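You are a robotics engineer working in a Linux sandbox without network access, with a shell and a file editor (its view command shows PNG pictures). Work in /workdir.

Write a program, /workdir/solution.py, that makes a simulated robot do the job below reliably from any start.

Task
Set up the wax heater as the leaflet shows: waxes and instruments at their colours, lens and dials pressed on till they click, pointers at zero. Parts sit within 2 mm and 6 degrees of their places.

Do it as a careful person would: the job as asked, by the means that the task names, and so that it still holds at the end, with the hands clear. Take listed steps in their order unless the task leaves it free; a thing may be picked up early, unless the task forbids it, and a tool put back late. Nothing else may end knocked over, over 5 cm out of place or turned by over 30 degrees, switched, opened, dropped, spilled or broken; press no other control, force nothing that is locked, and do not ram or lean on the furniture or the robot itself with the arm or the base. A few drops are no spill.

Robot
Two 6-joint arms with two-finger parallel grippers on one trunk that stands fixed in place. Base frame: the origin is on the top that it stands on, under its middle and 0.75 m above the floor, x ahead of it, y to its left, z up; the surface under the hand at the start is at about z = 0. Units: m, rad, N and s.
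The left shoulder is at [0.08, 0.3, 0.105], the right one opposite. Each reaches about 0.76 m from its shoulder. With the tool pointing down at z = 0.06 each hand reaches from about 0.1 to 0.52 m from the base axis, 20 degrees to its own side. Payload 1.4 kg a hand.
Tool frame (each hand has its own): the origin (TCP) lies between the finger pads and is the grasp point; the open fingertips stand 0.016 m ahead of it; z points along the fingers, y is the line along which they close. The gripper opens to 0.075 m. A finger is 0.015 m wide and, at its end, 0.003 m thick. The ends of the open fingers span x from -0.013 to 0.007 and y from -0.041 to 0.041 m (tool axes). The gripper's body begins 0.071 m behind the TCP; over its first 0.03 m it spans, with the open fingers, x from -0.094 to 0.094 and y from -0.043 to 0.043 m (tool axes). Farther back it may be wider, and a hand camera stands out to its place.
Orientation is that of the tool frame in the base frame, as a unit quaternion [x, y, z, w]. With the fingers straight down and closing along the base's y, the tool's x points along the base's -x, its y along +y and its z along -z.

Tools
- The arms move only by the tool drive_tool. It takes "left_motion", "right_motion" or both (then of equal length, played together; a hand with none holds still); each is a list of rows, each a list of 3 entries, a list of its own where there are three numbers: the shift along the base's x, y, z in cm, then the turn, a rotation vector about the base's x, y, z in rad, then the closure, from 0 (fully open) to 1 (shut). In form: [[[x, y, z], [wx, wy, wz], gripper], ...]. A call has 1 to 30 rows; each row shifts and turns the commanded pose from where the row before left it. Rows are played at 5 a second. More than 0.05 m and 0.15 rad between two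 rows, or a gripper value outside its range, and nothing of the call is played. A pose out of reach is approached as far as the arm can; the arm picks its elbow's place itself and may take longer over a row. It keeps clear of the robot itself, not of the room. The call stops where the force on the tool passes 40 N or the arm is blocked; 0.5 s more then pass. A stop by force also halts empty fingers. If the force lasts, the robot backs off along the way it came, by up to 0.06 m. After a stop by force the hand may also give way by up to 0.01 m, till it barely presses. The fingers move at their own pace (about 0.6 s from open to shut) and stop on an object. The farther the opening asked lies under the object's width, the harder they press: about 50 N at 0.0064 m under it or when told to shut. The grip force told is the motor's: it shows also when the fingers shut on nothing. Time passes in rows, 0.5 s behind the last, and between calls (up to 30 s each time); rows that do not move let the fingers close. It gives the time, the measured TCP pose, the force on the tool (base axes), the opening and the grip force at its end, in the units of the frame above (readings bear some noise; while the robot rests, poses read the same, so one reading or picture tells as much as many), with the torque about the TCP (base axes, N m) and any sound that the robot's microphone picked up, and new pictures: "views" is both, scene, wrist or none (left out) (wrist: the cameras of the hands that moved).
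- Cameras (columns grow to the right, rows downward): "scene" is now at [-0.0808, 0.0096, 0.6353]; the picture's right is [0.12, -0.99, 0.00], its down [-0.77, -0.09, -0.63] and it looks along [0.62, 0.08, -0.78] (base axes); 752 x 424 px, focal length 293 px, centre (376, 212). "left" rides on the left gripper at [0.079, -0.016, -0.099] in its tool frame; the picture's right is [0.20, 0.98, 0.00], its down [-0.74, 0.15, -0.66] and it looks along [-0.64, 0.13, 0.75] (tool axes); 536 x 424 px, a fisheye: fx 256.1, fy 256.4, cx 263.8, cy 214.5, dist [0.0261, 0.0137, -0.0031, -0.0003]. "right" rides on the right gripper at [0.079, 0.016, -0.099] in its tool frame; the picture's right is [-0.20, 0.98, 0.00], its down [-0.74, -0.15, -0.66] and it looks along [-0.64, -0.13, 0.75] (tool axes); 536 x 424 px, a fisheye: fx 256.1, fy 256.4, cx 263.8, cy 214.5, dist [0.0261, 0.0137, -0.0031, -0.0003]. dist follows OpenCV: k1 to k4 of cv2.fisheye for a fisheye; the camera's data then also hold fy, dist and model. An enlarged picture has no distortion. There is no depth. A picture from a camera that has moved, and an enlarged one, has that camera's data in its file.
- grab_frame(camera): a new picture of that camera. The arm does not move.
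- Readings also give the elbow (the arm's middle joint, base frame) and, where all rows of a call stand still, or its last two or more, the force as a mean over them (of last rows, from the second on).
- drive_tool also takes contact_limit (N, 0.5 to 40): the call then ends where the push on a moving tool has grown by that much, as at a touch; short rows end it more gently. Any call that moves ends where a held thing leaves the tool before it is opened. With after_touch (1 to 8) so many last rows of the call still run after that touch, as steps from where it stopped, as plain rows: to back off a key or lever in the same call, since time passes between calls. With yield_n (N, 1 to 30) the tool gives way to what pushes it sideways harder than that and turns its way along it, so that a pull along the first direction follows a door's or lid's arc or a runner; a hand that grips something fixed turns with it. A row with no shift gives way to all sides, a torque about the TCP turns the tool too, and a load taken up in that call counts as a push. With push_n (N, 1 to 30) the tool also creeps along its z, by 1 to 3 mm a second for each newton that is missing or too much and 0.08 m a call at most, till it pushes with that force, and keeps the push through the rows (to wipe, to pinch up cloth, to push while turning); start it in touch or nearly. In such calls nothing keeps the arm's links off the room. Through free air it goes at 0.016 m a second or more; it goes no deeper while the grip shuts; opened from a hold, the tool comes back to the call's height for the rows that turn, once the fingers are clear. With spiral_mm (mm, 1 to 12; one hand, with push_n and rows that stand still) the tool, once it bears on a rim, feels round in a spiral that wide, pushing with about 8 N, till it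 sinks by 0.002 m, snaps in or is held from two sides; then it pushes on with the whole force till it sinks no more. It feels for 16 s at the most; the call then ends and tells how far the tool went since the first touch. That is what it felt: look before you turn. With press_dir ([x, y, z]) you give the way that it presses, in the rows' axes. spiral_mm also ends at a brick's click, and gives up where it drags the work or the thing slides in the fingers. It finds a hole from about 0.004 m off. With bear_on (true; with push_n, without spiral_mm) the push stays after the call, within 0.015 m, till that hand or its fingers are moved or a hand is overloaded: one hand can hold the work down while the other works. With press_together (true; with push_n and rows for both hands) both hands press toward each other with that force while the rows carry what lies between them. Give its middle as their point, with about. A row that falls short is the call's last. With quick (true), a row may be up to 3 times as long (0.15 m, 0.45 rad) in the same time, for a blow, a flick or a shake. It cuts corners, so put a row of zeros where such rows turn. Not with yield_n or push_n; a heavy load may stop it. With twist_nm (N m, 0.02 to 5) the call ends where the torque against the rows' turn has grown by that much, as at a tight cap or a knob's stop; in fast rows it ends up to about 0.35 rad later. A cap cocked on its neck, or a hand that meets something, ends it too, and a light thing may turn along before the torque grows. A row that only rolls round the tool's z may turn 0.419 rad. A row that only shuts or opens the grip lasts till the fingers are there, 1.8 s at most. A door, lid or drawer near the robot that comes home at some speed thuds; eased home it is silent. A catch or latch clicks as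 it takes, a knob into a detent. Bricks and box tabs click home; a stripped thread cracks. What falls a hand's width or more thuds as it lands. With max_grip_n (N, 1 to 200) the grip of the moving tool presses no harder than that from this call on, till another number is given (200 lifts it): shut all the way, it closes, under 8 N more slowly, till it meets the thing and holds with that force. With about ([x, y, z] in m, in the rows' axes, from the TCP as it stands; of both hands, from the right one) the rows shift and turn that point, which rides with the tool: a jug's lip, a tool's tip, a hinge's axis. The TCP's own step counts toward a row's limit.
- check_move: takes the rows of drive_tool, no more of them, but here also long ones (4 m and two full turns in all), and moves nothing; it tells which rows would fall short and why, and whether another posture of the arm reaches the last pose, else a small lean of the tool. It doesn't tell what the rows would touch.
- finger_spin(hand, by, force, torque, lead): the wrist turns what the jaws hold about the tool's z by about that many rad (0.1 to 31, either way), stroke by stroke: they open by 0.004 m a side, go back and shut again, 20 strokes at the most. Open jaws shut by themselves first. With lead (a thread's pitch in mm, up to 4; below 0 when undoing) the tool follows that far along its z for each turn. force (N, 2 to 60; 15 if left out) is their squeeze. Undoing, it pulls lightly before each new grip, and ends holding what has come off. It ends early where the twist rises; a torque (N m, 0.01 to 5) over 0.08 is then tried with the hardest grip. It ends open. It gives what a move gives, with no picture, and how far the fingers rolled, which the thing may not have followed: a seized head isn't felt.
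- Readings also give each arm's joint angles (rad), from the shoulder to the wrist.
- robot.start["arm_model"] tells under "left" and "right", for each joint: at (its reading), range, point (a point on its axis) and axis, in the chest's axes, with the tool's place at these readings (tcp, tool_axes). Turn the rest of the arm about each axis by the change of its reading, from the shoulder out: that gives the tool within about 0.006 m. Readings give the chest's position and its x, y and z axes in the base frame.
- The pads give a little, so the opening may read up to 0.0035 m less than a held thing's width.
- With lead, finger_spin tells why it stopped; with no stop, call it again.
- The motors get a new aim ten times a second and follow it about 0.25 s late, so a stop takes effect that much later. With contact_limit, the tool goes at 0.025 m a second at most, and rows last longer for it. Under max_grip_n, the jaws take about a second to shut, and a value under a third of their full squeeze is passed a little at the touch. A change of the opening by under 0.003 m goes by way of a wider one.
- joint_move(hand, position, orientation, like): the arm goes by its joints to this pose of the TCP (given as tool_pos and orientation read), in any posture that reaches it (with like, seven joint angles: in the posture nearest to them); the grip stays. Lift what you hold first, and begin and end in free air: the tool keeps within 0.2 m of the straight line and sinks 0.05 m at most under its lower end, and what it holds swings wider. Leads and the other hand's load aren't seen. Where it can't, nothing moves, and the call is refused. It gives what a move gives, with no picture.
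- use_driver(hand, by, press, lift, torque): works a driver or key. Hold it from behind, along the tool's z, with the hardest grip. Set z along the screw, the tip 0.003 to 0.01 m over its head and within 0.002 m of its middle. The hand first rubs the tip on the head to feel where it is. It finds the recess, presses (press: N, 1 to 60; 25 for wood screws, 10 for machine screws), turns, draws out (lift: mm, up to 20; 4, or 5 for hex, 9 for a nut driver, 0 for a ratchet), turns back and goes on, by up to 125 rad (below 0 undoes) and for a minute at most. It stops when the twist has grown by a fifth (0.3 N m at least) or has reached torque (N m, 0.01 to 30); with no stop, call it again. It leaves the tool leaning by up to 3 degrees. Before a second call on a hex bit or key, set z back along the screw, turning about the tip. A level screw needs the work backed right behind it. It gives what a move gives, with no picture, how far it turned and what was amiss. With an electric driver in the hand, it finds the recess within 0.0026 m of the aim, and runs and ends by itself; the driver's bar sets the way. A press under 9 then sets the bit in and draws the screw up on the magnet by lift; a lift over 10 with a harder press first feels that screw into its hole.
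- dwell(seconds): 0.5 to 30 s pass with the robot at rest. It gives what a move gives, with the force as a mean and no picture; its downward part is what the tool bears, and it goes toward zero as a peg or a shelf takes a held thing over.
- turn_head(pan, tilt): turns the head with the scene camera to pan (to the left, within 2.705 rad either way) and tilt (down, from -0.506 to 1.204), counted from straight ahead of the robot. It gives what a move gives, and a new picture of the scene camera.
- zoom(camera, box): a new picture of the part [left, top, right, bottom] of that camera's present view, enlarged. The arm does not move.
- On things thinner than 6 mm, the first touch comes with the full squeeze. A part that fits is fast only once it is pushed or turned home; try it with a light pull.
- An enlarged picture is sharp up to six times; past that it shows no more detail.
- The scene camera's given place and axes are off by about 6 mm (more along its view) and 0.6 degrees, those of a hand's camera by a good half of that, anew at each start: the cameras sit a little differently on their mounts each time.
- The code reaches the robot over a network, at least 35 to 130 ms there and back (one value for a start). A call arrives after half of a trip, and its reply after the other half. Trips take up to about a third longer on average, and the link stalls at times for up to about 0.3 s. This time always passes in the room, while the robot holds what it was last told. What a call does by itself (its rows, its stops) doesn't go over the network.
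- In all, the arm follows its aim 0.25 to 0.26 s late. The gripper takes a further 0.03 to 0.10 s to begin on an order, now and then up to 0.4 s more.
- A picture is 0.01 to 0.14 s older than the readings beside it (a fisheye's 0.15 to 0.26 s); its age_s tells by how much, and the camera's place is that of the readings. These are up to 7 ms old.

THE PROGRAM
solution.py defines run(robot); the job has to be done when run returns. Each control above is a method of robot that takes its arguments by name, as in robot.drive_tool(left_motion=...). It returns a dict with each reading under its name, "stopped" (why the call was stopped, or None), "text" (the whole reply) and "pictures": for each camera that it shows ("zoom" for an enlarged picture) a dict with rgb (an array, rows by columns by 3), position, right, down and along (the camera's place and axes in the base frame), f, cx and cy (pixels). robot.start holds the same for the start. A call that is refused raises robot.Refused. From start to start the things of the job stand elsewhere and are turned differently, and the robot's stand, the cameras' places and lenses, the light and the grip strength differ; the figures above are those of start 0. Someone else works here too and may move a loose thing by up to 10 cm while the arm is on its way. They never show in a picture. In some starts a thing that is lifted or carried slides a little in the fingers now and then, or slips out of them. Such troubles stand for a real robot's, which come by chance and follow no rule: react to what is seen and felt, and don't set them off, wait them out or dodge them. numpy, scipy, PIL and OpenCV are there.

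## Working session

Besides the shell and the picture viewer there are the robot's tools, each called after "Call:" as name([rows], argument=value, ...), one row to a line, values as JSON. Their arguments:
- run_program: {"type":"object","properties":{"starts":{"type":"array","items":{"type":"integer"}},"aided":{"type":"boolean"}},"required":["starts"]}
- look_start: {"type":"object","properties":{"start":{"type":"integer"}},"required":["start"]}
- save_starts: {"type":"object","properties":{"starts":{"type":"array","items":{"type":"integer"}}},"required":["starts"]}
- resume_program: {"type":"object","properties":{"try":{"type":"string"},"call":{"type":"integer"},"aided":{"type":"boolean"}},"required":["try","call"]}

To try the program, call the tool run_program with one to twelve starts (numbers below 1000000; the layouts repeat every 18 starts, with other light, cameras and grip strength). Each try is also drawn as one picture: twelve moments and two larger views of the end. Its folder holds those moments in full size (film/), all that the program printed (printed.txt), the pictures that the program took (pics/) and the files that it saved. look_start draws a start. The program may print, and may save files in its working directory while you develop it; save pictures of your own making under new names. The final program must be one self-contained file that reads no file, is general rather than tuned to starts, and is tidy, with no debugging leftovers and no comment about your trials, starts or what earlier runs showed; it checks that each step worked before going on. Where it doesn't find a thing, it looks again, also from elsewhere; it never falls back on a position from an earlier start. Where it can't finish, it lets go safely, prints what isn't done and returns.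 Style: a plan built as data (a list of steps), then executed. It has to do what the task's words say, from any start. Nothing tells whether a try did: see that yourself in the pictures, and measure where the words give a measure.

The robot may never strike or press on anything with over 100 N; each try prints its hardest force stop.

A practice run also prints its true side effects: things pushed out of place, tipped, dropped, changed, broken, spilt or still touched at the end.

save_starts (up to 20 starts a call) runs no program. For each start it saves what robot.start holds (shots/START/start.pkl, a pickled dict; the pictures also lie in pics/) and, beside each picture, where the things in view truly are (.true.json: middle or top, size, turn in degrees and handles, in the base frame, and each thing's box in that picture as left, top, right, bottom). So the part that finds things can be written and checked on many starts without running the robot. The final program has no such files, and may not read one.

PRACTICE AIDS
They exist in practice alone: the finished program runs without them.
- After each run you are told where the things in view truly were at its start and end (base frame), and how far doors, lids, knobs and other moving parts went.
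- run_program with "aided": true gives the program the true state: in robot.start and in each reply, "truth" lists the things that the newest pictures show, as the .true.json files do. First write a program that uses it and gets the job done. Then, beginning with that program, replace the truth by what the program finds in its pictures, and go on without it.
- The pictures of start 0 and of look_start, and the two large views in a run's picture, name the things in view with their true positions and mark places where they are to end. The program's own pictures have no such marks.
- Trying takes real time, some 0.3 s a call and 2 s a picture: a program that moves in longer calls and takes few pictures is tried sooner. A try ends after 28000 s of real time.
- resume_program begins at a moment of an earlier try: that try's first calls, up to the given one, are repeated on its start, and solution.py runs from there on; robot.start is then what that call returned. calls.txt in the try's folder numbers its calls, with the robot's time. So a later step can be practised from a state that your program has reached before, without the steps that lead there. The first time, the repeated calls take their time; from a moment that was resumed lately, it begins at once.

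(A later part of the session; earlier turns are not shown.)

```bash
cd /workdir; wc -l src/*.py; ls runs; cat mk.sh
```

```text
   159 src/arm.py
    91 src/cam.py
    39 src/dev.py
    31 src/e1.py
    57 src/e2.py
    79 src/e3.py
    45 src/e4.py
    23 src/e5.py
    20 src/e6.py
    34 src/eh.py
   155 src/fit.py
    51 src/heater.py
   347 src/job.py
   151 src/kin.py
    81 src/parts.py
   186 src/plan.py
   113 src/shapes.py
    69 src/space.py
   260 src/survey.py
    63 src/turned.py
  2054 total
002_start0
003_start0
004_start0
004_start11
004_start13
004_start3
005_start0
005_start11
005_start13
005_start3
006_start3
007_start3
008_start0
008_start1
008_start2
008_start3
008_start4
008_start5
008_start6
008_start7
008_start8
009_start0
009_start3
010_start2
011_start2
cd /workdir; cat $(for f in kin cam fit turned shapes parts survey space arm "$@" dev; do echo src/$f.py; done) > solution.py
```

```bash
cd /workdir; cat src/job.py
```

```text
# ---------------------------------------------------------------- the job
class Step:
    """One part to its seat, in the heater's axes. entry: how far above the seat it first meets anything;
    drop: how far above the seat it is let go; click: whether it is pressed home."""

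    def __init__(self, name, kind, seat, entry, drop=0.0, click=False):
        self.name, self.kind, self.seat, self.entry, self.drop, self.click = name, kind, Pose(seat), entry, drop, click


def make_plan():
    floor = DECK - WELL_DEPTH
    wells = list(zip(WAXES, WELL_X, PLUGS))
    return ([Step(f'pot in the {c} well', POT, (x, WELL_Y, floor), WELL_DEPTH) for c, x, _ in wells]
            + [Step(f'{c} wax in its pot', plug, (x, WELL_Y, floor + 0.002), 0.036, drop=0.02) for c, x, plug in wells]
            + [Step(f'lid on the {c} wax', LID, (x, WELL_Y, floor + 0.033), 0.005) for c, x, _ in wells]
            + [Step('lens on the lamp', LENS, STUB, 0.006, click=True)]
            + [Step(f'{side} dial at zero', DIAL, shaft, 0.009, click=True) for side, shaft in zip(('left', 'right'), SHAFTS)]
            + [Step('stand in its frame', STAND, (0, FRAME_Y, DECK), 0.005)]
            + [Step(f'{k.colour} instrument in its ring', k, (x, FRAME_Y, DECK + 0.006), 0.024) for k, x in zip(INSTRUMENTS, RING_X)])


class Trouble(Exception):
    """Something went otherwise than planned; the step begins anew."""


SHAKE = np.outer([20, -17, 14, -11, 9, -7, 5, 0], [1, 1, -1, 1, 1, 1]) / 1000
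GRIP_FORCE = 22


def polar(hand, radius, azimuth, height, tilt, spin=0.0):
    return Pose(foot(hand) + [radius * np.cos(azimuth), radius * np.sin(azimuth), height], tool_axes(azimuth + spin, tilt))


def bearing(hand, point):
    d = point - foot(hand)
    return np.hypot(d[0], d[1]), np.arctan2(d[1], d[0])


def in_axes(R, info):
    turn = np.kron(np.eye(2), R)
    return turn @ info @ turn.T


class Job:
    def __init__(self, robot):
        self.link = Link(robot)
        self.arms = [Arm(self.link, hand) for hand in SIDE]
        self.room = Room()
        self.busy = None

    # ---- moving
    def parked(self, arm):
        return ik(arm.hand, polar(arm.hand, 0.2, 0, 0.5, np.pi / 2))

    def travel(self, arm, goal, move=None):
        """Takes the arm, with the part of move in its hand, through free air to these motor angles."""
        if self.busy not in (None, arm):
            self.park()
        self.busy = arm
        balls = hand_balls(arm.hand, arm.reading('grip_width'))
        if move:
            balls = np.vstack([balls, np.pad(move.hold @ move.part.kind.hull[::3], ((0, 0), (0, 1)))])
        self.check(arm.follow(route(arm, goal, balls, self.room.solids())))

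    def park(self):
        if self.busy:
            self.travel(self.busy, self.parked(self.busy))
        self.busy = None

    @staticmethod
    def check(stopped):
        if stopped:
            raise Trouble(stopped)

    def line(self, arm, tool):
        """Motor angles along the straight way from the present command to a tool pose."""
        start = arm.tool(arm.command)
        d = tool.minus(start)
        n = 1 + int(np.linalg.norm(d[:3]) / 0.02)
        path = arm.solve(stack([start.moved(d[:3] * k / n, d[3:] * k / n) for k in range(1, n + 1)]))
        if joint_margin(path).min() < -0.05:
            raise Trouble('out of reach')
        return list(path)

    def settle(self, arm, tool, tolerance=0.001, tries=3):
        """Goes straight to a tool pose. A fading shake at the end lets the joints slip through their friction."""
        path, trim = self.line(arm, tool), np.zeros(6)
        for _ in range(tries):
            self.check(arm.follow(path[:-1] + list(path[-1] + trim + SHAKE), pace=0.02))
            miss = tool.minus(arm.tool())
            say('  settle', miss * 1000)
            if np.linalg.norm(miss[:3]) < tolerance:
                break
            path, trim = path[-1:], trim + np.clip(0.6 * (path[-1] - arm.motors()), -0.006, 0.006)

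    def open_to(self, arm, opening):
        arm.closure = float(np.clip(1 - opening / OPENING, 0, 1))
        arm.follow([arm.motors(arm.command)], max_grip_n=GRIP_FORCE)

    def withdraw(self, arm, height=RISE):
        """Lifts the hand straight up, as far as it can."""
        for share in (1, 0.6, 0.3):
            goal = raised(arm.tool(), height * share)
            if joint_margin(arm.solve(goal)) > 0:
                return arm.follow(self.line(arm, goal), pace=0.015)
        return arm.follow([arm.motors() - [0, 0.12, 0, 0, 0, 0]], pace=0.015)

    # ---- looking
    def start_up(self):
        both = self.arms
        lifted = {a: [a.solve(polar(a.hand, 0.3, bearing(a.hand, a.tool().p)[1], 0.2, 0.44)),
                      a.solve(polar(a.hand, 0.25, 0, 0.28, 0.8)), self.parked(a)] for a in both}
        self.link.drive(lifted)
        for closure in (0.8, 0.0):
            for arm in both:
                arm.closure = closure
            self.link.drive({a: [a.motors(a.command)] for a in both}, rest=2)
            for arm in both:
                arm.find_fingers()
        self.survey(STOCK)
        for arm in both:
            self.calibrate(arm)

    def survey(self, wanted):
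        """Looks over the table with the head's camera."""
        self.park()
        room, tiles = self.room, []
        whole = View(self.link.call('turn_head', pan=0.0, tilt=1.1)['pictures']['scene'])
        size = np.array(whole.rgb.shape[1::-1])
        for centre in [(u, v) for v in (-0.235, 0.215) for u in (-0.76, 0, 0.76)]:
            box = np.clip([whole.c + whole.f * (centre + s * size / 1800) for s in (-1, 1)], 0, size)
            tiles.append(View(self.link.call('zoom', camera='scene', box=box.ravel().tolist())['pictures']['zoom']))
        view = stitch(tiles, 900)
        chart = chart_room(view, room, [b for a in self.arms for b in bones(a.hand, a.motors() + a.zero)])
        if chart is None:
            raise Trouble('the heater is not in sight')
        chart.cover([s for part in room.placed for s in part.solids()])
        found = [p for p in find_parts(chart, wanted, room, [heater_body(room.heater)], 0.001) if p.score > 0.55]
        if len(room.fixed) < 3:
            room.fixed += [Solid(Pose([*p.pose.p[:2], MAT]), (0.009, 0.009, 0.018), True) for p in found if p.kind in INSTRUMENTS]
        room.loose = found
        say('survey', ' '.join('%s:%.2f(%.0f,%.0f,%.1f)' % (p.kind.name[:4], p.score, *p.pose.p[:2] * 1000, p.pose.up[2]) for p in found))

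    def see_heater(self, arm, point, radius, reach, hidden=()):
        """The heater's pose as this arm's camera finds it, with the picture."""
        room = self.room
        view = arm.picture(point, radius)
        fingers = view.mask.copy()
        for solid in [s for part in room.placed for s in part.solids()] + list(hidden):
            view.paint(view.mask, solid.corners(), 3)
        filled = [i for i, x in enumerate(WELL_X) if any(np.linalg.norm(p.pose.p - room.heater @ (x, WELL_Y, 0.024)) < 0.01 for p in room.placed)]
        fit = Fit(view, HeaterShape(filled)).near([room.heater], reach, spread(0.015, 0.08))
        if reach > 0.03:
            fit = max(fit, copy.copy(fit).run(fit.pose, spread(0.02, 0.08), 0.04 * view.f[0]), key=lambda f: f.score)
        say('  heater', fit.score, fit.seen, fit.pose.minus(room.heater) * 1000)
        view.mask = fingers
        if fit.score < 0.5:
            raise Trouble('the heater is not where it was')
        return arm.learn(fit, room.heater, spread((0.0007, 0.0007, 0.0003), 0.002)), view

    def calibrate(self, arm):
        """Looks at the heater from several sides, to learn how the arm truly stands."""
        radius, azimuth = bearing(arm.hand, self.room.heater.p)
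        for i, (back, aside, tilt, spin) in enumerate(((0.17, 0, 0.26, 0), (0.1, 0.25, 0.35, -0.7), (0.1, -0.25, 0.35, 0.7))):
            far = 0.25 * (radius > 0.5)
            goal = arm.solve(polar(arm.hand, np.clip(radius - back, 0.2, 0.4), azimuth + aside, 0.18, tilt + far, spin))
            if joint_margin(goal) > 0.03:
                self.travel(arm, goal)
                try:
                    heater, view = self.see_heater(arm, self.room.heater @ (Z * DECK), 0.13, 0.02 if arm.sightings else 0.06)
                except Trouble:
                    continue
                cream = heater @ np.array([(x, y, DECK) for x in (-0.09, -0.05, 0.09) for y in (-0.064, -0.044, 0.04)])
                arm.cast = np.median(chroma_of(sample(view.blurred(2), view.project(cream)[None])[0]), 0) - CREAM_CHROMA
        say('calibrated', arm.hand, arm.zero * 1000, arm.cast)

    def locate(self, arm, part):
        """Finds the part anew in the hand's camera; tells how far it is from where it was thought to be."""
        kind, room, before = part.kind, self.room, part.pose
        view = arm.picture(part.middle, 0.03 + np.linalg.norm(kind.hull - kind.middle, axis=1).max())
        view.cast = arm.cast
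        screens = [heater_body(room.heater)] * int(part.middle[2] < DECK) + BASES
        fit = fit_resting(view, kind, [before], 0.025, room, screens, 0.004)
        if fit.score < 0.8 or kind in PLUGS + [LENS]:
            point = fit.pose @ kind.middle if fit.score > 0.4 else part.middle
            others = [find_at(view, kind, point, room, screens, upright, 0.004) for upright in (True, False)]
            fit = max([fit] + [f for f in others if f.score > fit.score + 0.02], key=lambda f: f.score)
        say('  locate', kind.name, fit.score, fit.pose.minus(before) * 1000, fit.pose.up[2])
        keep('locate', arm.hand, list(STOCK).index(kind), fit.pose, Pose(view.p, view.R), fit.score)
        if fit.score < 0.5:
            room.loose.remove(part)
            raise Trouble(f'no {kind.name} where it was seen')
        middle = fit.pose @ kind.middle
        unmoved = part.is_surveyed and np.linalg.norm(middle - part.middle) < 0.025
        known = kind.resting(part.middle if unmoved else middle, kind.settled(fit.pose.R), room.level(middle))
        known = known if fit.is_level else fit.pose.moved(part.middle - middle)
        across, height, tilt = (0.002 if unmoved else 1, 0.0005, 0.003) if fit.is_level else (0.004 if unmoved else 1, 0.004, 1)
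        part.pose, part.is_surveyed = arm.learn(fit, known, spread((across, across, height), (tilt, tilt, 1))), False
        return np.linalg.norm(part.middle - before @ kind.middle) + 0.04 * np.linalg.norm(part.pose.minus(before)[3:])

    def see_hold(self, arm, move, reach):
        """Finds how the part sits in the hand."""
        kind = move.part.kind
        self.check_grip(arm, move)
        view = arm.picture(arm.tool() @ move.hold @ kind.middle, 0.008 + np.linalg.norm(kind.hull - kind.middle, axis=1).max())
        info = in_axes(view.tool.R, spread((0.003, 0.0007, 0.003), (0.015, 0.1, 0.1 if kind is DIAL else 0.015)))
        fit = fit_part(view, kind, [view.tool @ move.hold], reach, info, held=True)
        if fit.score < 0.6:
            pivot = Pose(Z * (TIP - 0.006))
            turned = [view.tool @ pivot.moved(Z * 0, Y * a) @ pivot.inv @ move.hold for a in np.arange(-4, 5) * 0.2]
            fit = max(fit, fit_part(view, kind, turned, 0.012, info, keep=3, held=True), key=lambda f: f.score)
        hold = view.tool.inv @ fit.pose
        say('  hold', fit.score, hold.minus(move.hold) * 1000, arm.reading('grip_width') * 1000)
        keep('hold', arm.hand, list(STOCK).index(kind), hold, Pose(view.p, view.R), view.tool, fit.score)
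        if fit.score > 0.4:
            move.hold = hold

    @staticmethod
    def check_grip(arm, move):
        if not -0.005 < arm.reading('grip_width') - move.width < 0.004:
            raise Trouble(f'the {move.part.kind.name} is not in the hand')

    # ---- handling
    def choose(self, step, parts):
        """The easiest move that brings one of these parts toward the step's seat."""
        seat = self.room.heater @ step.seat
        parts = sorted(parts, key=lambda p: np.linalg.norm(p.middle - seat.p) + (p.score < SURE))
        best = None
        for may_relay in (False, True):
            for part in parts:
                if best is None or best.cost > (8 if may_relay else 5):
                    move = plan_move(self.arms, self.room, part, seat, step.drop, may_relay)
                    best = move if move and (best is None or move.cost < best.cost) else best
        if best is None:
            raise Trouble('no way to reach it')
        say(' move', best.arm.hand, best.cost, 'last' if best.is_last else 'relay', best.part.pose.p * 1000,
            [int(np.degrees(np.arccos(-(T @ best.hold.inv).up[2]))) for T in (best.part.pose, best.goal)])
        return best

    def pick(self, step, move):
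        part = move.part
        for _ in range(4):
            arm, tool = move.arm, part.pose @ move.hold.inv
            self.travel(arm, arm.solve(raised(tool, RISE)))
            self.open_to(arm, move.width + 0.03)
            shift = self.locate(arm, part)
            tool = part.pose @ move.hold.inv
            if shift > 0.012 or not np.isfinite(efforts(arm, stack([tool]), move.width, self.room.solids(part))[0]):
                move = self.choose(step, [part])
            elif shift < 0.006:
                break
        else:
            raise Trouble('it does not stay in place')
        ways = stack([raised(tool, h) for h in (0, 0.015, 0.03)])
        room_left = {gap: clearance(ways, hand_balls(arm.hand, move.width + 2 * gap), self.room.solids(part)).min() for gap in (0.011, 0.008, GAP)}
        gap = next(g for g, left in room_left.items() if left > min(0.005, room_left[GAP] - 0.0003))
        if gap < 0.01:
            self.open_to(arm, move.width + 2 * gap)
        self.check(arm.follow(self.line(arm, raised(tool, 0.035))))
        self.settle(arm, tool)
        self.open_to(arm, 0)
        self.room.loose.remove(part)
        say('  gripped', arm.reading('grip_width') * 1000, arm.reading('grip_force'), tool.minus(arm.tool()) * 1000)
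        self.check_grip(arm, move)
        self.check(self.withdraw(arm))
        self.see_hold(arm, move, 0.005)
        return move

    def let_go(self, arm, move):
        arm.follow([arm.motors()], pace=0.01)
        self.open_to(arm, move.width + 0.008)
        self.withdraw(arm)

    def set_down(self, move):
        arm, kind = move.arm, move.part.kind
        self.travel(arm, arm.solve(raised(move.goal @ move.hold.inv, RISE)), move)
        self.see_hold(arm, move, 0.003)
        self.check(arm.follow(self.line(arm, (move.goal @ move.hold.inv).moved(-Z * 0.004)), pace=0.012))
        middle = arm.tool() @ move.hold @ kind.middle
        self.let_go(arm, move)
        self.room.loose.append(Part(kind, kind.resting(middle, kind.settled(move.goal.R), self.room.level(middle))))

    def put(self, step, move):
        arm, room = move.arm, self.room
        seat = room.heater.inv @ move.goal

        def tool_at(height):
            return heater @ seat.moved(Z * height) @ move.hold.inv

        heater = room.heater
        self.travel(arm, arm.solve(tool_at(max(step.entry + 0.022, 0.04))), move)
        for reach in (0.015, 0.004):
            self.see_hold(arm, move, 0.003)
            heater, _ = self.see_heater(arm, (heater @ seat).p * [1, 1, 0] + Z * DECK, 0.1, reach, move.part.kind.solids(arm.tool() @ move.hold))
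            self.settle(arm, tool_at(step.entry + (0.008 if reach > 0.01 else 0.003)), 0.002 if reach > 0.01 else 0.0007)
        for height in (step.entry - 0.006, step.drop - (0.012 if step.click else 0 if step.drop else 0.004)):
            self.check(arm.follow(self.line(arm, tool_at(height)), pace=0.008))
            say('  down', height * 1000, ((heater @ seat).inv @ arm.tool() @ move.hold).minus(Pose(Z * 0)) * 1000, arm.reading('wrist_force'), self.link.last.get('sound'))
        if step.click:
            for height in (-0.02, -0.028):
                stopped = arm.follow(self.line(arm, tool_at(height)), pace=0.008)
                say('  press', height * 1000, ((heater @ seat).inv @ arm.tool() @ move.hold).minus(Pose(Z * 0)) * 1000, arm.reading('wrist_force'), self.link.last.get('sound'))
        self.let_go(arm, move)
        room.placed.append(Part(step.kind, room.heater @ step.seat))
        self.inspect(arm, step)

    def inspect(self, arm, step):
        room, kind = self.room, step.kind
        heater, _ = self.see_heater(arm, (room.heater @ step.seat).p * [1, 1, 0] + Z * DECK, 0.1, 0.008)
        seat = heater @ step.seat
        view = arm.picture(seat @ kind.middle, 0.012 + np.linalg.norm(kind.hull - kind.middle, axis=1).max())
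        fit = fit_part(view, kind, [seat], 0.004, spread(0.003, 0.05), [heater_body(heater.moved(-Z * 0.0005))])
        say('  inspect', fit.score, (seat.inv @ fit.pose).minus(Pose(Z * 0)) * 1000)
        keep('inspect', arm.hand, list(STOCK).index(kind), seat, Pose(view.p, view.R), fit.pose)

    def do(self, step):
        for _ in range(5):
            try:
                parts = [p for p in self.room.loose if p.kind is step.kind]
                if not parts:
                    self.survey({k: n - sum(p.kind is k for p in self.room.placed) for k, n in STOCK.items()})
                    parts = [p for p in self.room.loose if p.kind is step.kind]
                    if not parts:
                        return False
                move = self.pick(step, self.choose(step, parts))
                if move.is_last:
                    self.put(step, move)
                    return True
                self.set_down(move)
            except Trouble as trouble:
                say('TROUBLE', trouble)
                if self.busy:
                    self.open_to(self.busy, OPENING)
                    self.withdraw(self.busy)
        return False


def run(robot):
    job = Job(robot)
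    job.start_up()
    for step in make_plan():
        say('STEP', step.name, job.link.last['clock'])
        if not job.do(step):
            say('NOT DONE', step.name)
    job.park()
```

```bash
cd /workdir; cat src/kin.py src/cam.py src/fit.py
```

```text
import copy
import functools

import cv2
import numpy as np
from scipy.spatial.transform import Rotation

# ---------------------------------------------------------------- geometry
X, Y, Z = np.eye(3)
DOWN = np.diag([-1.0, 1.0, -1.0])
SIDE = {'left': 1.0, 'right': -1.0}
LOW = np.array([-2.583, -1.536, 0.55, -1.536, 0.035, -2.059])
HIGH = np.array([3.019, 2.059, 3.054, 1.536, 3.107, 2.059])
SHOULDER_R, SHOULDER_Z, UPPER, FORE, WRIST = 0.02, 0.105, 0.264, (0.245, 0.06), 0.074
TOOL = np.array([0.044, 0.0, 0.1663])


def rot(v):
    return cv2.Rodrigues(np.asarray(v, float))[0]


def rotvec(R):
    return Rotation.from_matrix(R).as_rotvec()


def unit(v):
    return np.asarray(v, float) / np.linalg.norm(v)


def wrap(a):
    return (a + np.pi) % (2 * np.pi) - np.pi


class Pose:
    """A place and axes, or an array of them."""

    def __init__(self, p, R=np.eye(3)):
        self.p, self.R = np.array(p, float), np.array(R, float)

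    def __matmul__(self, other):
        if isinstance(other, Pose):
            return Pose((self.R @ other.p[..., None])[..., 0] + self.p, self.R @ other.R)
        return np.asarray(other, float) @ np.swapaxes(self.R, -1, -2) + (self.p if self.p.ndim == 1 else self.p[..., None, :])

    def __getitem__(self, index):
        return Pose(self.p[index], self.R[index])

    @property
    def inv(self):
        return Pose(-self.R.T @ self.p, self.R.T)

    @property
    def up(self):
        return self.R[..., 2]

    def moved(self, shift, turn=(0, 0, 0)):
        return Pose(self.p + shift, rot(turn) @ self.R)

    def minus(self, other):
        return np.concatenate([self.p - other.p, rotvec(self.R @ other.R.T)])


def stack(poses):
    return Pose([pose.p for pose in poses], [pose.R for pose in poses])


class Solid:
    """A box about its pose's origin or, if round, an upright cylinder."""

    def __init__(self, pose, half, is_round=False):
        self.pose, self.half, self.is_round = pose, np.array(half, float), is_round

    def distance(self, points):
        x, y, z = (np.abs(points @ axis - self.pose.p @ axis) for axis in self.pose.R.T)
        d = [np.hypot(x, y) - self.half[0]] if self.is_round else [x - self.half[0], y - self.half[1]]
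        d = np.array(d + [z - self.half[2]])
        return np.sqrt((np.maximum(d, 0) ** 2).sum(0)) + np.minimum(d.max(0), 0)

    def hides(self, points, eye):
        """Whether the box lies between each point and the eye."""
        p, d = (points - self.pose.p) @ self.pose.R, (eye - points) @ self.pose.R + 1e-12
        a, b = (-self.half - p) / d, (self.half - p) / d
        return np.maximum(np.minimum(a, b).max(-1), 0) < np.minimum(np.maximum(a, b).min(-1), 1)

    def corners(self):
        if self.is_round:
            a = np.arange(16) * np.pi / 8
            ring = [(x, y, z) for x, y in zip(np.cos(a), np.sin(a)) for z in (-1, 1)]
        else:
            ring = [(x, y, z) for x in (-1, 1) for y in (-1, 1) for z in (-1, 1)]
        return self.pose @ (ring * self.half)


def foot(hand):
    return np.array([0.06, 0.3 * SIDE[hand], 0.0])


def tool_axes(yaw, tilt):
    """Fingers down, leaning by tilt toward the heading yaw; they close level, across that heading."""
    return rot(Z * yaw) @ rot(-Y * tilt) @ DOWN


def chain(hand, q):
    """Shoulder, elbow, wrist, wrist centre, TCP and tool axes for six joint angles."""
    s = SIDE[hand]
    R = rot(-s * Z * q[0])
    shoulder = foot(hand) + R @ [SHOULDER_R, 0, SHOULDER_Z]
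    R = R @ rot(Y * q[1])
    elbow = shoulder + R[:, 2] * UPPER
    R = R @ rot(Y * (q[2] - np.pi / 2))
    wrist = elbow + R @ [FORE[0], 0, FORE[1]]
    R = R @ rot(Y * (q[3] - np.pi / 2))
    centre = wrist - R[:, 2] * WRIST
    R = R @ rot(s * X * (q[4] - np.pi / 2)) @ rot(s * Z * q[5]) @ DOWN
    return shoulder, elbow, wrist, centre, centre + R @ TOOL, R


def fk(hand, q):
    return Pose(*chain(hand, q)[4:])


def ik(hand, pose):
    """Joint angles of the elbow-up posture; not numbers out of reach."""
    s = SIDE[hand]
    x, y, z = np.moveaxis(pose.p - pose.R @ TOOL - foot(hand), -1, 0)
    az = np.arctan2(y, x)
    first, second, high = np.moveaxis(pose.R * DOWN.diagonal(), (-2, -1), (0, 1))
    out, across = first * np.cos(az) + second * np.sin(az), second * np.cos(az) - first * np.sin(az)
    pitch = np.arctan2(out[2], high[2])
    roll = np.arctan2(-across[2], np.hypot(out[2], high[2]))
    ahead = out * np.cos(pitch) - high * np.sin(pitch)
    r = np.hypot(x, y) - SHOULDER_R + WRIST * np.sin(pitch)
    h = z - SHOULDER_Z + WRIST * np.cos(pitch)
    fore = np.hypot(*FORE)
    c = (r * r + h * h - UPPER ** 2 - fore ** 2) / (2 * UPPER * fore)
    bend = np.arccos(np.where(np.abs(c) < 1, c, np.nan))
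    q1 = np.arctan2(r, h) - np.arctan2(fore * np.sin(bend), UPPER + fore * c)
    q2 = bend + np.arctan2(FORE[1], FORE[0])
    return np.stack([-s * az, q1, q2, pitch + np.pi - q1 - q2, s * roll + np.pi / 2, s * np.arctan2(-ahead[1], ahead[0])], -1)


def joint_margin(q):
    return np.nan_to_num(np.minimum(q - LOW, HIGH - q).min(-1), nan=-1.0)


def heading_of(R):
    return np.arctan2(R[1, 0], R[0, 0])


def flat(pose, level=0.0):
    return Pose([*pose.p[:2], level], rot(Z * heading_of(pose.R)))


# ---------------------------------------------------------------- cameras
class View:
    """A picture with its camera: axes R (columns right, down, along) and place p."""

    def __init__(self, pic):
        self.rgb = np.ascontiguousarray(pic['rgb'][:, :, :3])
        self.p = np.array(pic['position'], float)
        u, _, vt = np.linalg.svd(np.array([pic['right'], pic['down'], pic['along']], float).T)
        self.R = u @ vt
        self.f = np.array([pic['f'], pic.get('fy') or pic['f']], float)
        self.c = np.array([pic['cx'], pic['cy']], float) - 0.5
        self.dist = np.array(pic['dist'], float) if pic.get('model') == 'fisheye' else None
        self.blurs, self.mask, self.cast = {}, None, np.zeros(2)

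    def bend(self, theta):
        t2 = theta * theta
        k = self.dist
        return theta * (1 + t2 * (k[0] + t2 * (k[1] + t2 * (k[2] + t2 * k[3]))))

    def pixels(self, local):
        """Pixels of points given in the camera's own axes."""
        if self.dist is None:
            return local[..., :2] / np.maximum(local[..., 2:], 1e-4) * self.f + self.c
        r = np.hypot(local[..., 0], local[..., 1]) + 1e-12
        scale = self.bend(np.arctan2(r, local[..., 2])) / r
        return local[..., :2] * scale[..., None] * self.f + self.c

    def project(self, points):
        return self.pixels((np.asarray(points, float) - self.p) @ self.R)

    def rays(self, px):
        xy = (np.asarray(px, float) - self.c) / self.f
        if self.dist is None:
            local = np.concatenate([xy, np.ones_like(xy[..., :1])], -1)
        else:
            r = np.linalg.norm(xy, axis=-1, keepdims=True) + 1e-12
            theta = r.copy()
            for _ in range(6):
                theta = theta * r / self.bend(theta)
            local = np.concatenate([xy / r * np.sin(theta), np.cos(theta)], -1)
        return local / np.linalg.norm(local, axis=-1, keepdims=True) @ self.R.T

    def on_level(self, px, z):
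        d = self.rays(px)
        return self.p + d * ((z - self.p[2]) / np.minimum(d[..., 2:], -1e-3))

    def blurred(self, step):
        if step not in self.blurs:
            self.blurs[step] = cv2.GaussianBlur(self.rgb.astype(np.float32), (0, 0), 0.7 * step)
        return self.blurs[step]

    def shows(self, points, px):
        """Whether these points, at these pixels, lie in the picture and outside its mask."""
        h, w = self.rgb.shape[:2]
        ok = (px[..., 0] > 3) & (px[..., 0] < w - 4) & (px[..., 1] > 3) & (px[..., 1] < h - 4)
        ok &= (points - self.p) @ self.R[:, 2] > 0.01
        if self.mask is not None:
            ok[ok] = self.mask[px[ok][:, 1].astype(int), px[ok][:, 0].astype(int)] == 0
        return ok

    def paint(self, mask, points, grow=0):
        """Marks in mask the convex hull of these points."""
        points = points[(points - self.p) @ self.R[:, 2] > 0.02]
        if len(points) > 2:
            hull = cv2.convexHull(np.clip(self.project(points), -2e4, 2e4).round().astype(np.int32))
            cv2.fillConvexPoly(mask, hull, 1)
            cv2.polylines(mask, [hull], True, 1, 2 * int(grow) + 1)
        return mask

    def blank(self):
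        return np.zeros(self.rgb.shape[:2], np.uint8)


def stitch(views, f):
    """One view from enlarged pictures of the same camera."""
    ends = np.array([[-v.c / v.f, (np.array(v.rgb.shape[1::-1]) - 1 - v.c) / v.f] for v in views])
    low, high = ends[:, 0].min(0), ends[:, 1].max(0)
    whole, size = copy.copy(views[0]), tuple(int(n) for n in (high - low) * f)
    whole.f, whole.c, whole.blurs = np.array([f, f], float), -low * f, {}
    total, weight = np.zeros((*size[::-1], 3), np.float32), np.zeros(size[::-1], np.float32)
    for v in views:
        k = f / v.f[0]
        M = np.column_stack([np.eye(2) * k, whole.c - k * v.c])
        fade = cv2.distanceTransform(np.pad(np.ones(np.subtract(v.rgb.shape[:2], 2), np.uint8), 1), cv2.DIST_L1, 3)
        fade = cv2.warpAffine(fade + 0.01, M, size)
        total += cv2.warpAffine(v.rgb, M, size, borderMode=cv2.BORDER_REPLICATE) * fade[..., None]
        weight += fade
    whole.rgb = (total / (weight[..., None] + 1e-9) + 0.5).astype(np.uint8)
    return whole


# ---------------------------------------------------------------- fitting outlines to pictures
def segment(a, b, step, tag):
    """Edge samples: rows of point, tangent and tag. Seen from outside, the marked side lies to the left."""
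    a, b = np.array(a, float), np.array(b, float)
    n = max(1, int(np.linalg.norm(b - a) / step + 0.5))
    points = a + (b - a) * ((np.arange(n) + 0.5) / n)[:, None]
    return np.column_stack([points, np.tile(unit(b - a), (n, 1)), np.full(n, tag)])


def circle(centre, radius, n, tag):
    a = 2 * np.pi * (np.arange(n) + 0.5) / n
    c, s, o = np.cos(a), np.sin(a), np.zeros(n)
    return np.column_stack([np.column_stack([c, s, o]) * radius + centre, -s, c, o, np.full(n, tag)])


def rectangle(x0, x1, y0, y1, z, step, tag):
    c = [(x0, y0, z), (x1, y0, z), (x1, y1, z), (x0, y1, z)]
    return np.vstack([segment(c[i], c[(i + 1) % 4], step, tag) for i in range(4)])


def sample(image, px):
    return cv2.remap(image, px.astype(np.float32), None, cv2.INTER_LINEAR, borderMode=cv2.BORDER_REPLICATE)


def spread(shift, turn):
    """Information matrix of a pose that is known to within these shifts and turns."""
    return np.diag(1.0 / np.concatenate([np.broadcast_to(shift, 3), np.broadcast_to(turn, 3)]) ** 2)


# A tone tells how an edge looks: weights for the relative step in red, green and blue toward the
# marked side, a weight for the step's size, and how much the edge counts in a fit's score.
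def step_tone(inner, outer):
    step = np.log(np.divide(inner, outer))
    gain = 1 / (0.2 * np.linalg.norm(step))
    return [*(2 * gain * unit(step)), -gain, 1]


def hue_tone(chroma):
    step = np.array([chroma[0], 0, chroma[1]])
    return [*(unit(step - step.mean()) / (0.05 + 0.07 * np.linalg.norm(step))), 0.8, 1]


DARK_TONE, LIGHT_TONE = [-2.4, -2.4, -2.4, 0, 1], [1.6, 1.6, 1.6, 0, 1]
PLAIN_TONE, CREASE_TONE = [0, 0, 0, 12, 1], [0, 0, 0, 12, 0.3]


class Fit:
    """Moves a shape till its edges lie on a picture's edges. Blur may swell the whole outline by about BLEED pixels."""
    BLEED = 0.3

    def __init__(self, view, shape, screens=()):
        self.view, self.shape, self.screens = view, shape, screens
        self.tones = np.array(shape.tones, np.float32)
        self.pose, self.info, self.score, self.seen = None, np.zeros((6, 6)), 0.0, 0.0

    def lay(self, pose, most=260):
        """The visible edge samples: points, pixels, normals (toward the marked side) and tones."""
        view = self.view
        edges = self.shape.edges(pose.inv @ view.p)
        edges = edges[::len(edges) // most + 1]
        P = pose @ edges[:, :3]
        u = view.project(P)
        t = view.project(P + edges[:, 3:6] @ pose.R.T * 1e-4) - u
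        t /= np.linalg.norm(t, axis=1, keepdims=True) + 1e-12
        ok = view.shows(P, u)
        for screen in self.screens:
            ok &= ~screen.hides(P, view.p)
        self.seen = ok.mean() if len(ok) else 0.0
        return P[ok], u[ok], np.column_stack([t[:, 1], -t[:, 0]])[ok], self.tones[edges[ok, 6].astype(int)]

    @staticmethod
    def contrast(step, tones):
        return (step @ tones[:, :3, None])[..., 0] + np.sqrt((step * step) @ np.ones(3, np.float32)) * tones[:, 3:4]

    def strength(self, u, n, tones, half, step):
        """How well the picture matches each edge at offsets along its normal."""
        s = np.arange(-half - 3, half + 4) * step
        at, image = u[:, None] + n[:, None] * s[None, :, None], self.view.blurred(step)
        line = sum(sample(image, at + n[:, None, ::-1] * [k, -k]) for k in (-1.3 * step, 0, 1.3 * step)) / 3
        return s[3:-3], self.contrast((line[:, 4:-2] - line[:, 2:-4]) / ((line[:, 6:] + line[:, :-6]) / 2 + 15), tones)

    def run(self, pose, info, reach, prior=None):
        """Refines pose, searching reach pixels around the edges. info tells how well prior is known."""
        prior = prior or pose
        self.pose, self.score = pose, 0.0
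        known = np.pad(info, (0, 1))
        known[6, 6] = 1 / self.BLEED ** 2
        stages = [reach]
        while stages[-1] > 3.1:
            stages.append(max(3.0, stages[-1] * 0.55))
        for reach in stages + stages[-1:]:
            P, u, n, tones = self.lay(pose)
            if len(P) < 10:
                return self
            step = 1 if reach <= 9 else 2 if reach <= 20 else 4
            s, g = self.strength(u, n, tones, int(np.ceil(reach / step)) + 1, step)
            left, mid, right = g[:, :-2], g[:, 1:-1], g[:, 2:]
            peak = np.where((mid >= left) & (mid > right), np.tanh(np.maximum(mid, 0)) ** 2, 0)
            where = s[1:-1] + step * np.clip(0.5 * (left - right) / np.minimum(left - 2 * mid + right, -1e-9), -0.5, 0.5)
            slope = ((self.view.project(P + np.eye(3)[:, None] * 1e-5) - u) * n).sum(2).T * 1e5
            J = np.column_stack([slope, np.cross(P - pose.p, slope), np.ones(len(P))])
            off, d = np.append(pose.minus(prior), 0), np.zeros(7)
            for width in np.geomspace(reach * 0.6, max(0.8, reach * 0.2), 5):
                like = peak * np.exp(-0.5 * ((where - (J @ d)[:, None]) / width) ** 2)
                like /= like.sum(1, keepdims=True) + 0.08
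                weight = like.sum(1) * min(1.0, 60.0 / len(P)) / (0.6 * width) ** 2
                goal = (like * where).sum(1) / (like.sum(1) + 1e-9)
                H = J.T @ (J * weight[:, None])
                d = np.linalg.solve(H + known, J.T @ (weight * goal) - known @ off)
            pose = pose.moved(d[:3], d[3:6])
        slack = max(1.0, 2e-4 * np.linalg.norm(slope, axis=1).mean())
        support = (peak * np.exp(-0.5 * ((where - (J @ d)[:, None]) / slack) ** 2)).max(1)
        self.info = H[:6, :6] - np.outer(H[6, :6], H[6, :6]) / (H[6, 6] + known[6, 6])
        self.pose, self.score = pose, float(np.average(support, weights=tones[:, 4]))
        return self

    def search(self, pose, info, reach, step):
        """Shifts pose to where its outline meets the most edges; gives it and a score."""
        P, u, n, tones = self.lay(pose, 90)
        if len(P) < 10:
            return pose, 0.0
        g = np.arange(-(reach // step), reach // step + 1) * step
        shifts = np.array([(x, y) for x in g for y in g if x * x + y * y <= 1.3 * reach ** 2], np.float32)
        grid = np.tile((u + n * step).astype(np.float32), len(shifts)) + shifts.ravel()
        across = np.tile((n * 2 * step).astype(np.float32), len(shifts))
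        a, b = (sample(self.view.blurred(step), at.reshape(len(u), -1, 2)) for at in (grid, grid - across))
        match = np.tanh(np.maximum(self.contrast((a - b) / ((a + b) / 2 + 15), tones), 0))
        total = tones[:, 4] @ match / tones[:, 4].sum() * (1 - 0.08 * (shifts ** 2).sum(1) / reach ** 2)
        mid = P.mean(0)
        ray = self.view.rays(self.view.project(mid) + shifts[np.argmax(total)])
        depth = ray @ info[:3, :3] @ (mid - self.view.p) / (ray @ info[:3, :3] @ ray)
        return pose.moved(self.view.p + ray * depth - mid), float(total.max())

    def scale(self, point):
        """Pixels per metre at a point."""
        return self.view.f[0] / max(0.03, (point - self.view.p) @ self.view.R[:, 2])

    def near(self, poses, reach, info, keep=1):
        """The best fit within about reach metres of any of these poses."""
        scale = self.scale(poses[0].p)
        coarse = scale * max(0.0015, reach / 16)
        step = 2 if coarse < 3 else 4 if coarse < 7 else 8
        found = sorted((self.search(p, info, max(step, scale * reach), step) for p in poses), key=lambda f: -f[1])
        fits = [copy.copy(self).run(pose, info, max(1.5 * step + 2, 0.003 * scale)) for pose, _ in found[:keep]]
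        return max(fits, key=lambda f: f.score)

    def sighting(self, known, doubt):
        """Where the camera stood, with its information matrix, if the thing is at known to within doubt."""
        eye = known @ self.pose.inv @ Pose(self.view.p, self.view.R)
        info = self.info - self.info @ np.linalg.solve(self.info + doubt, self.info)
        lever = np.eye(6)
        lever[:3, 3:] = np.cross(known.p - eye.p, np.eye(3))
        return eye, lever.T @ info @ lever
```

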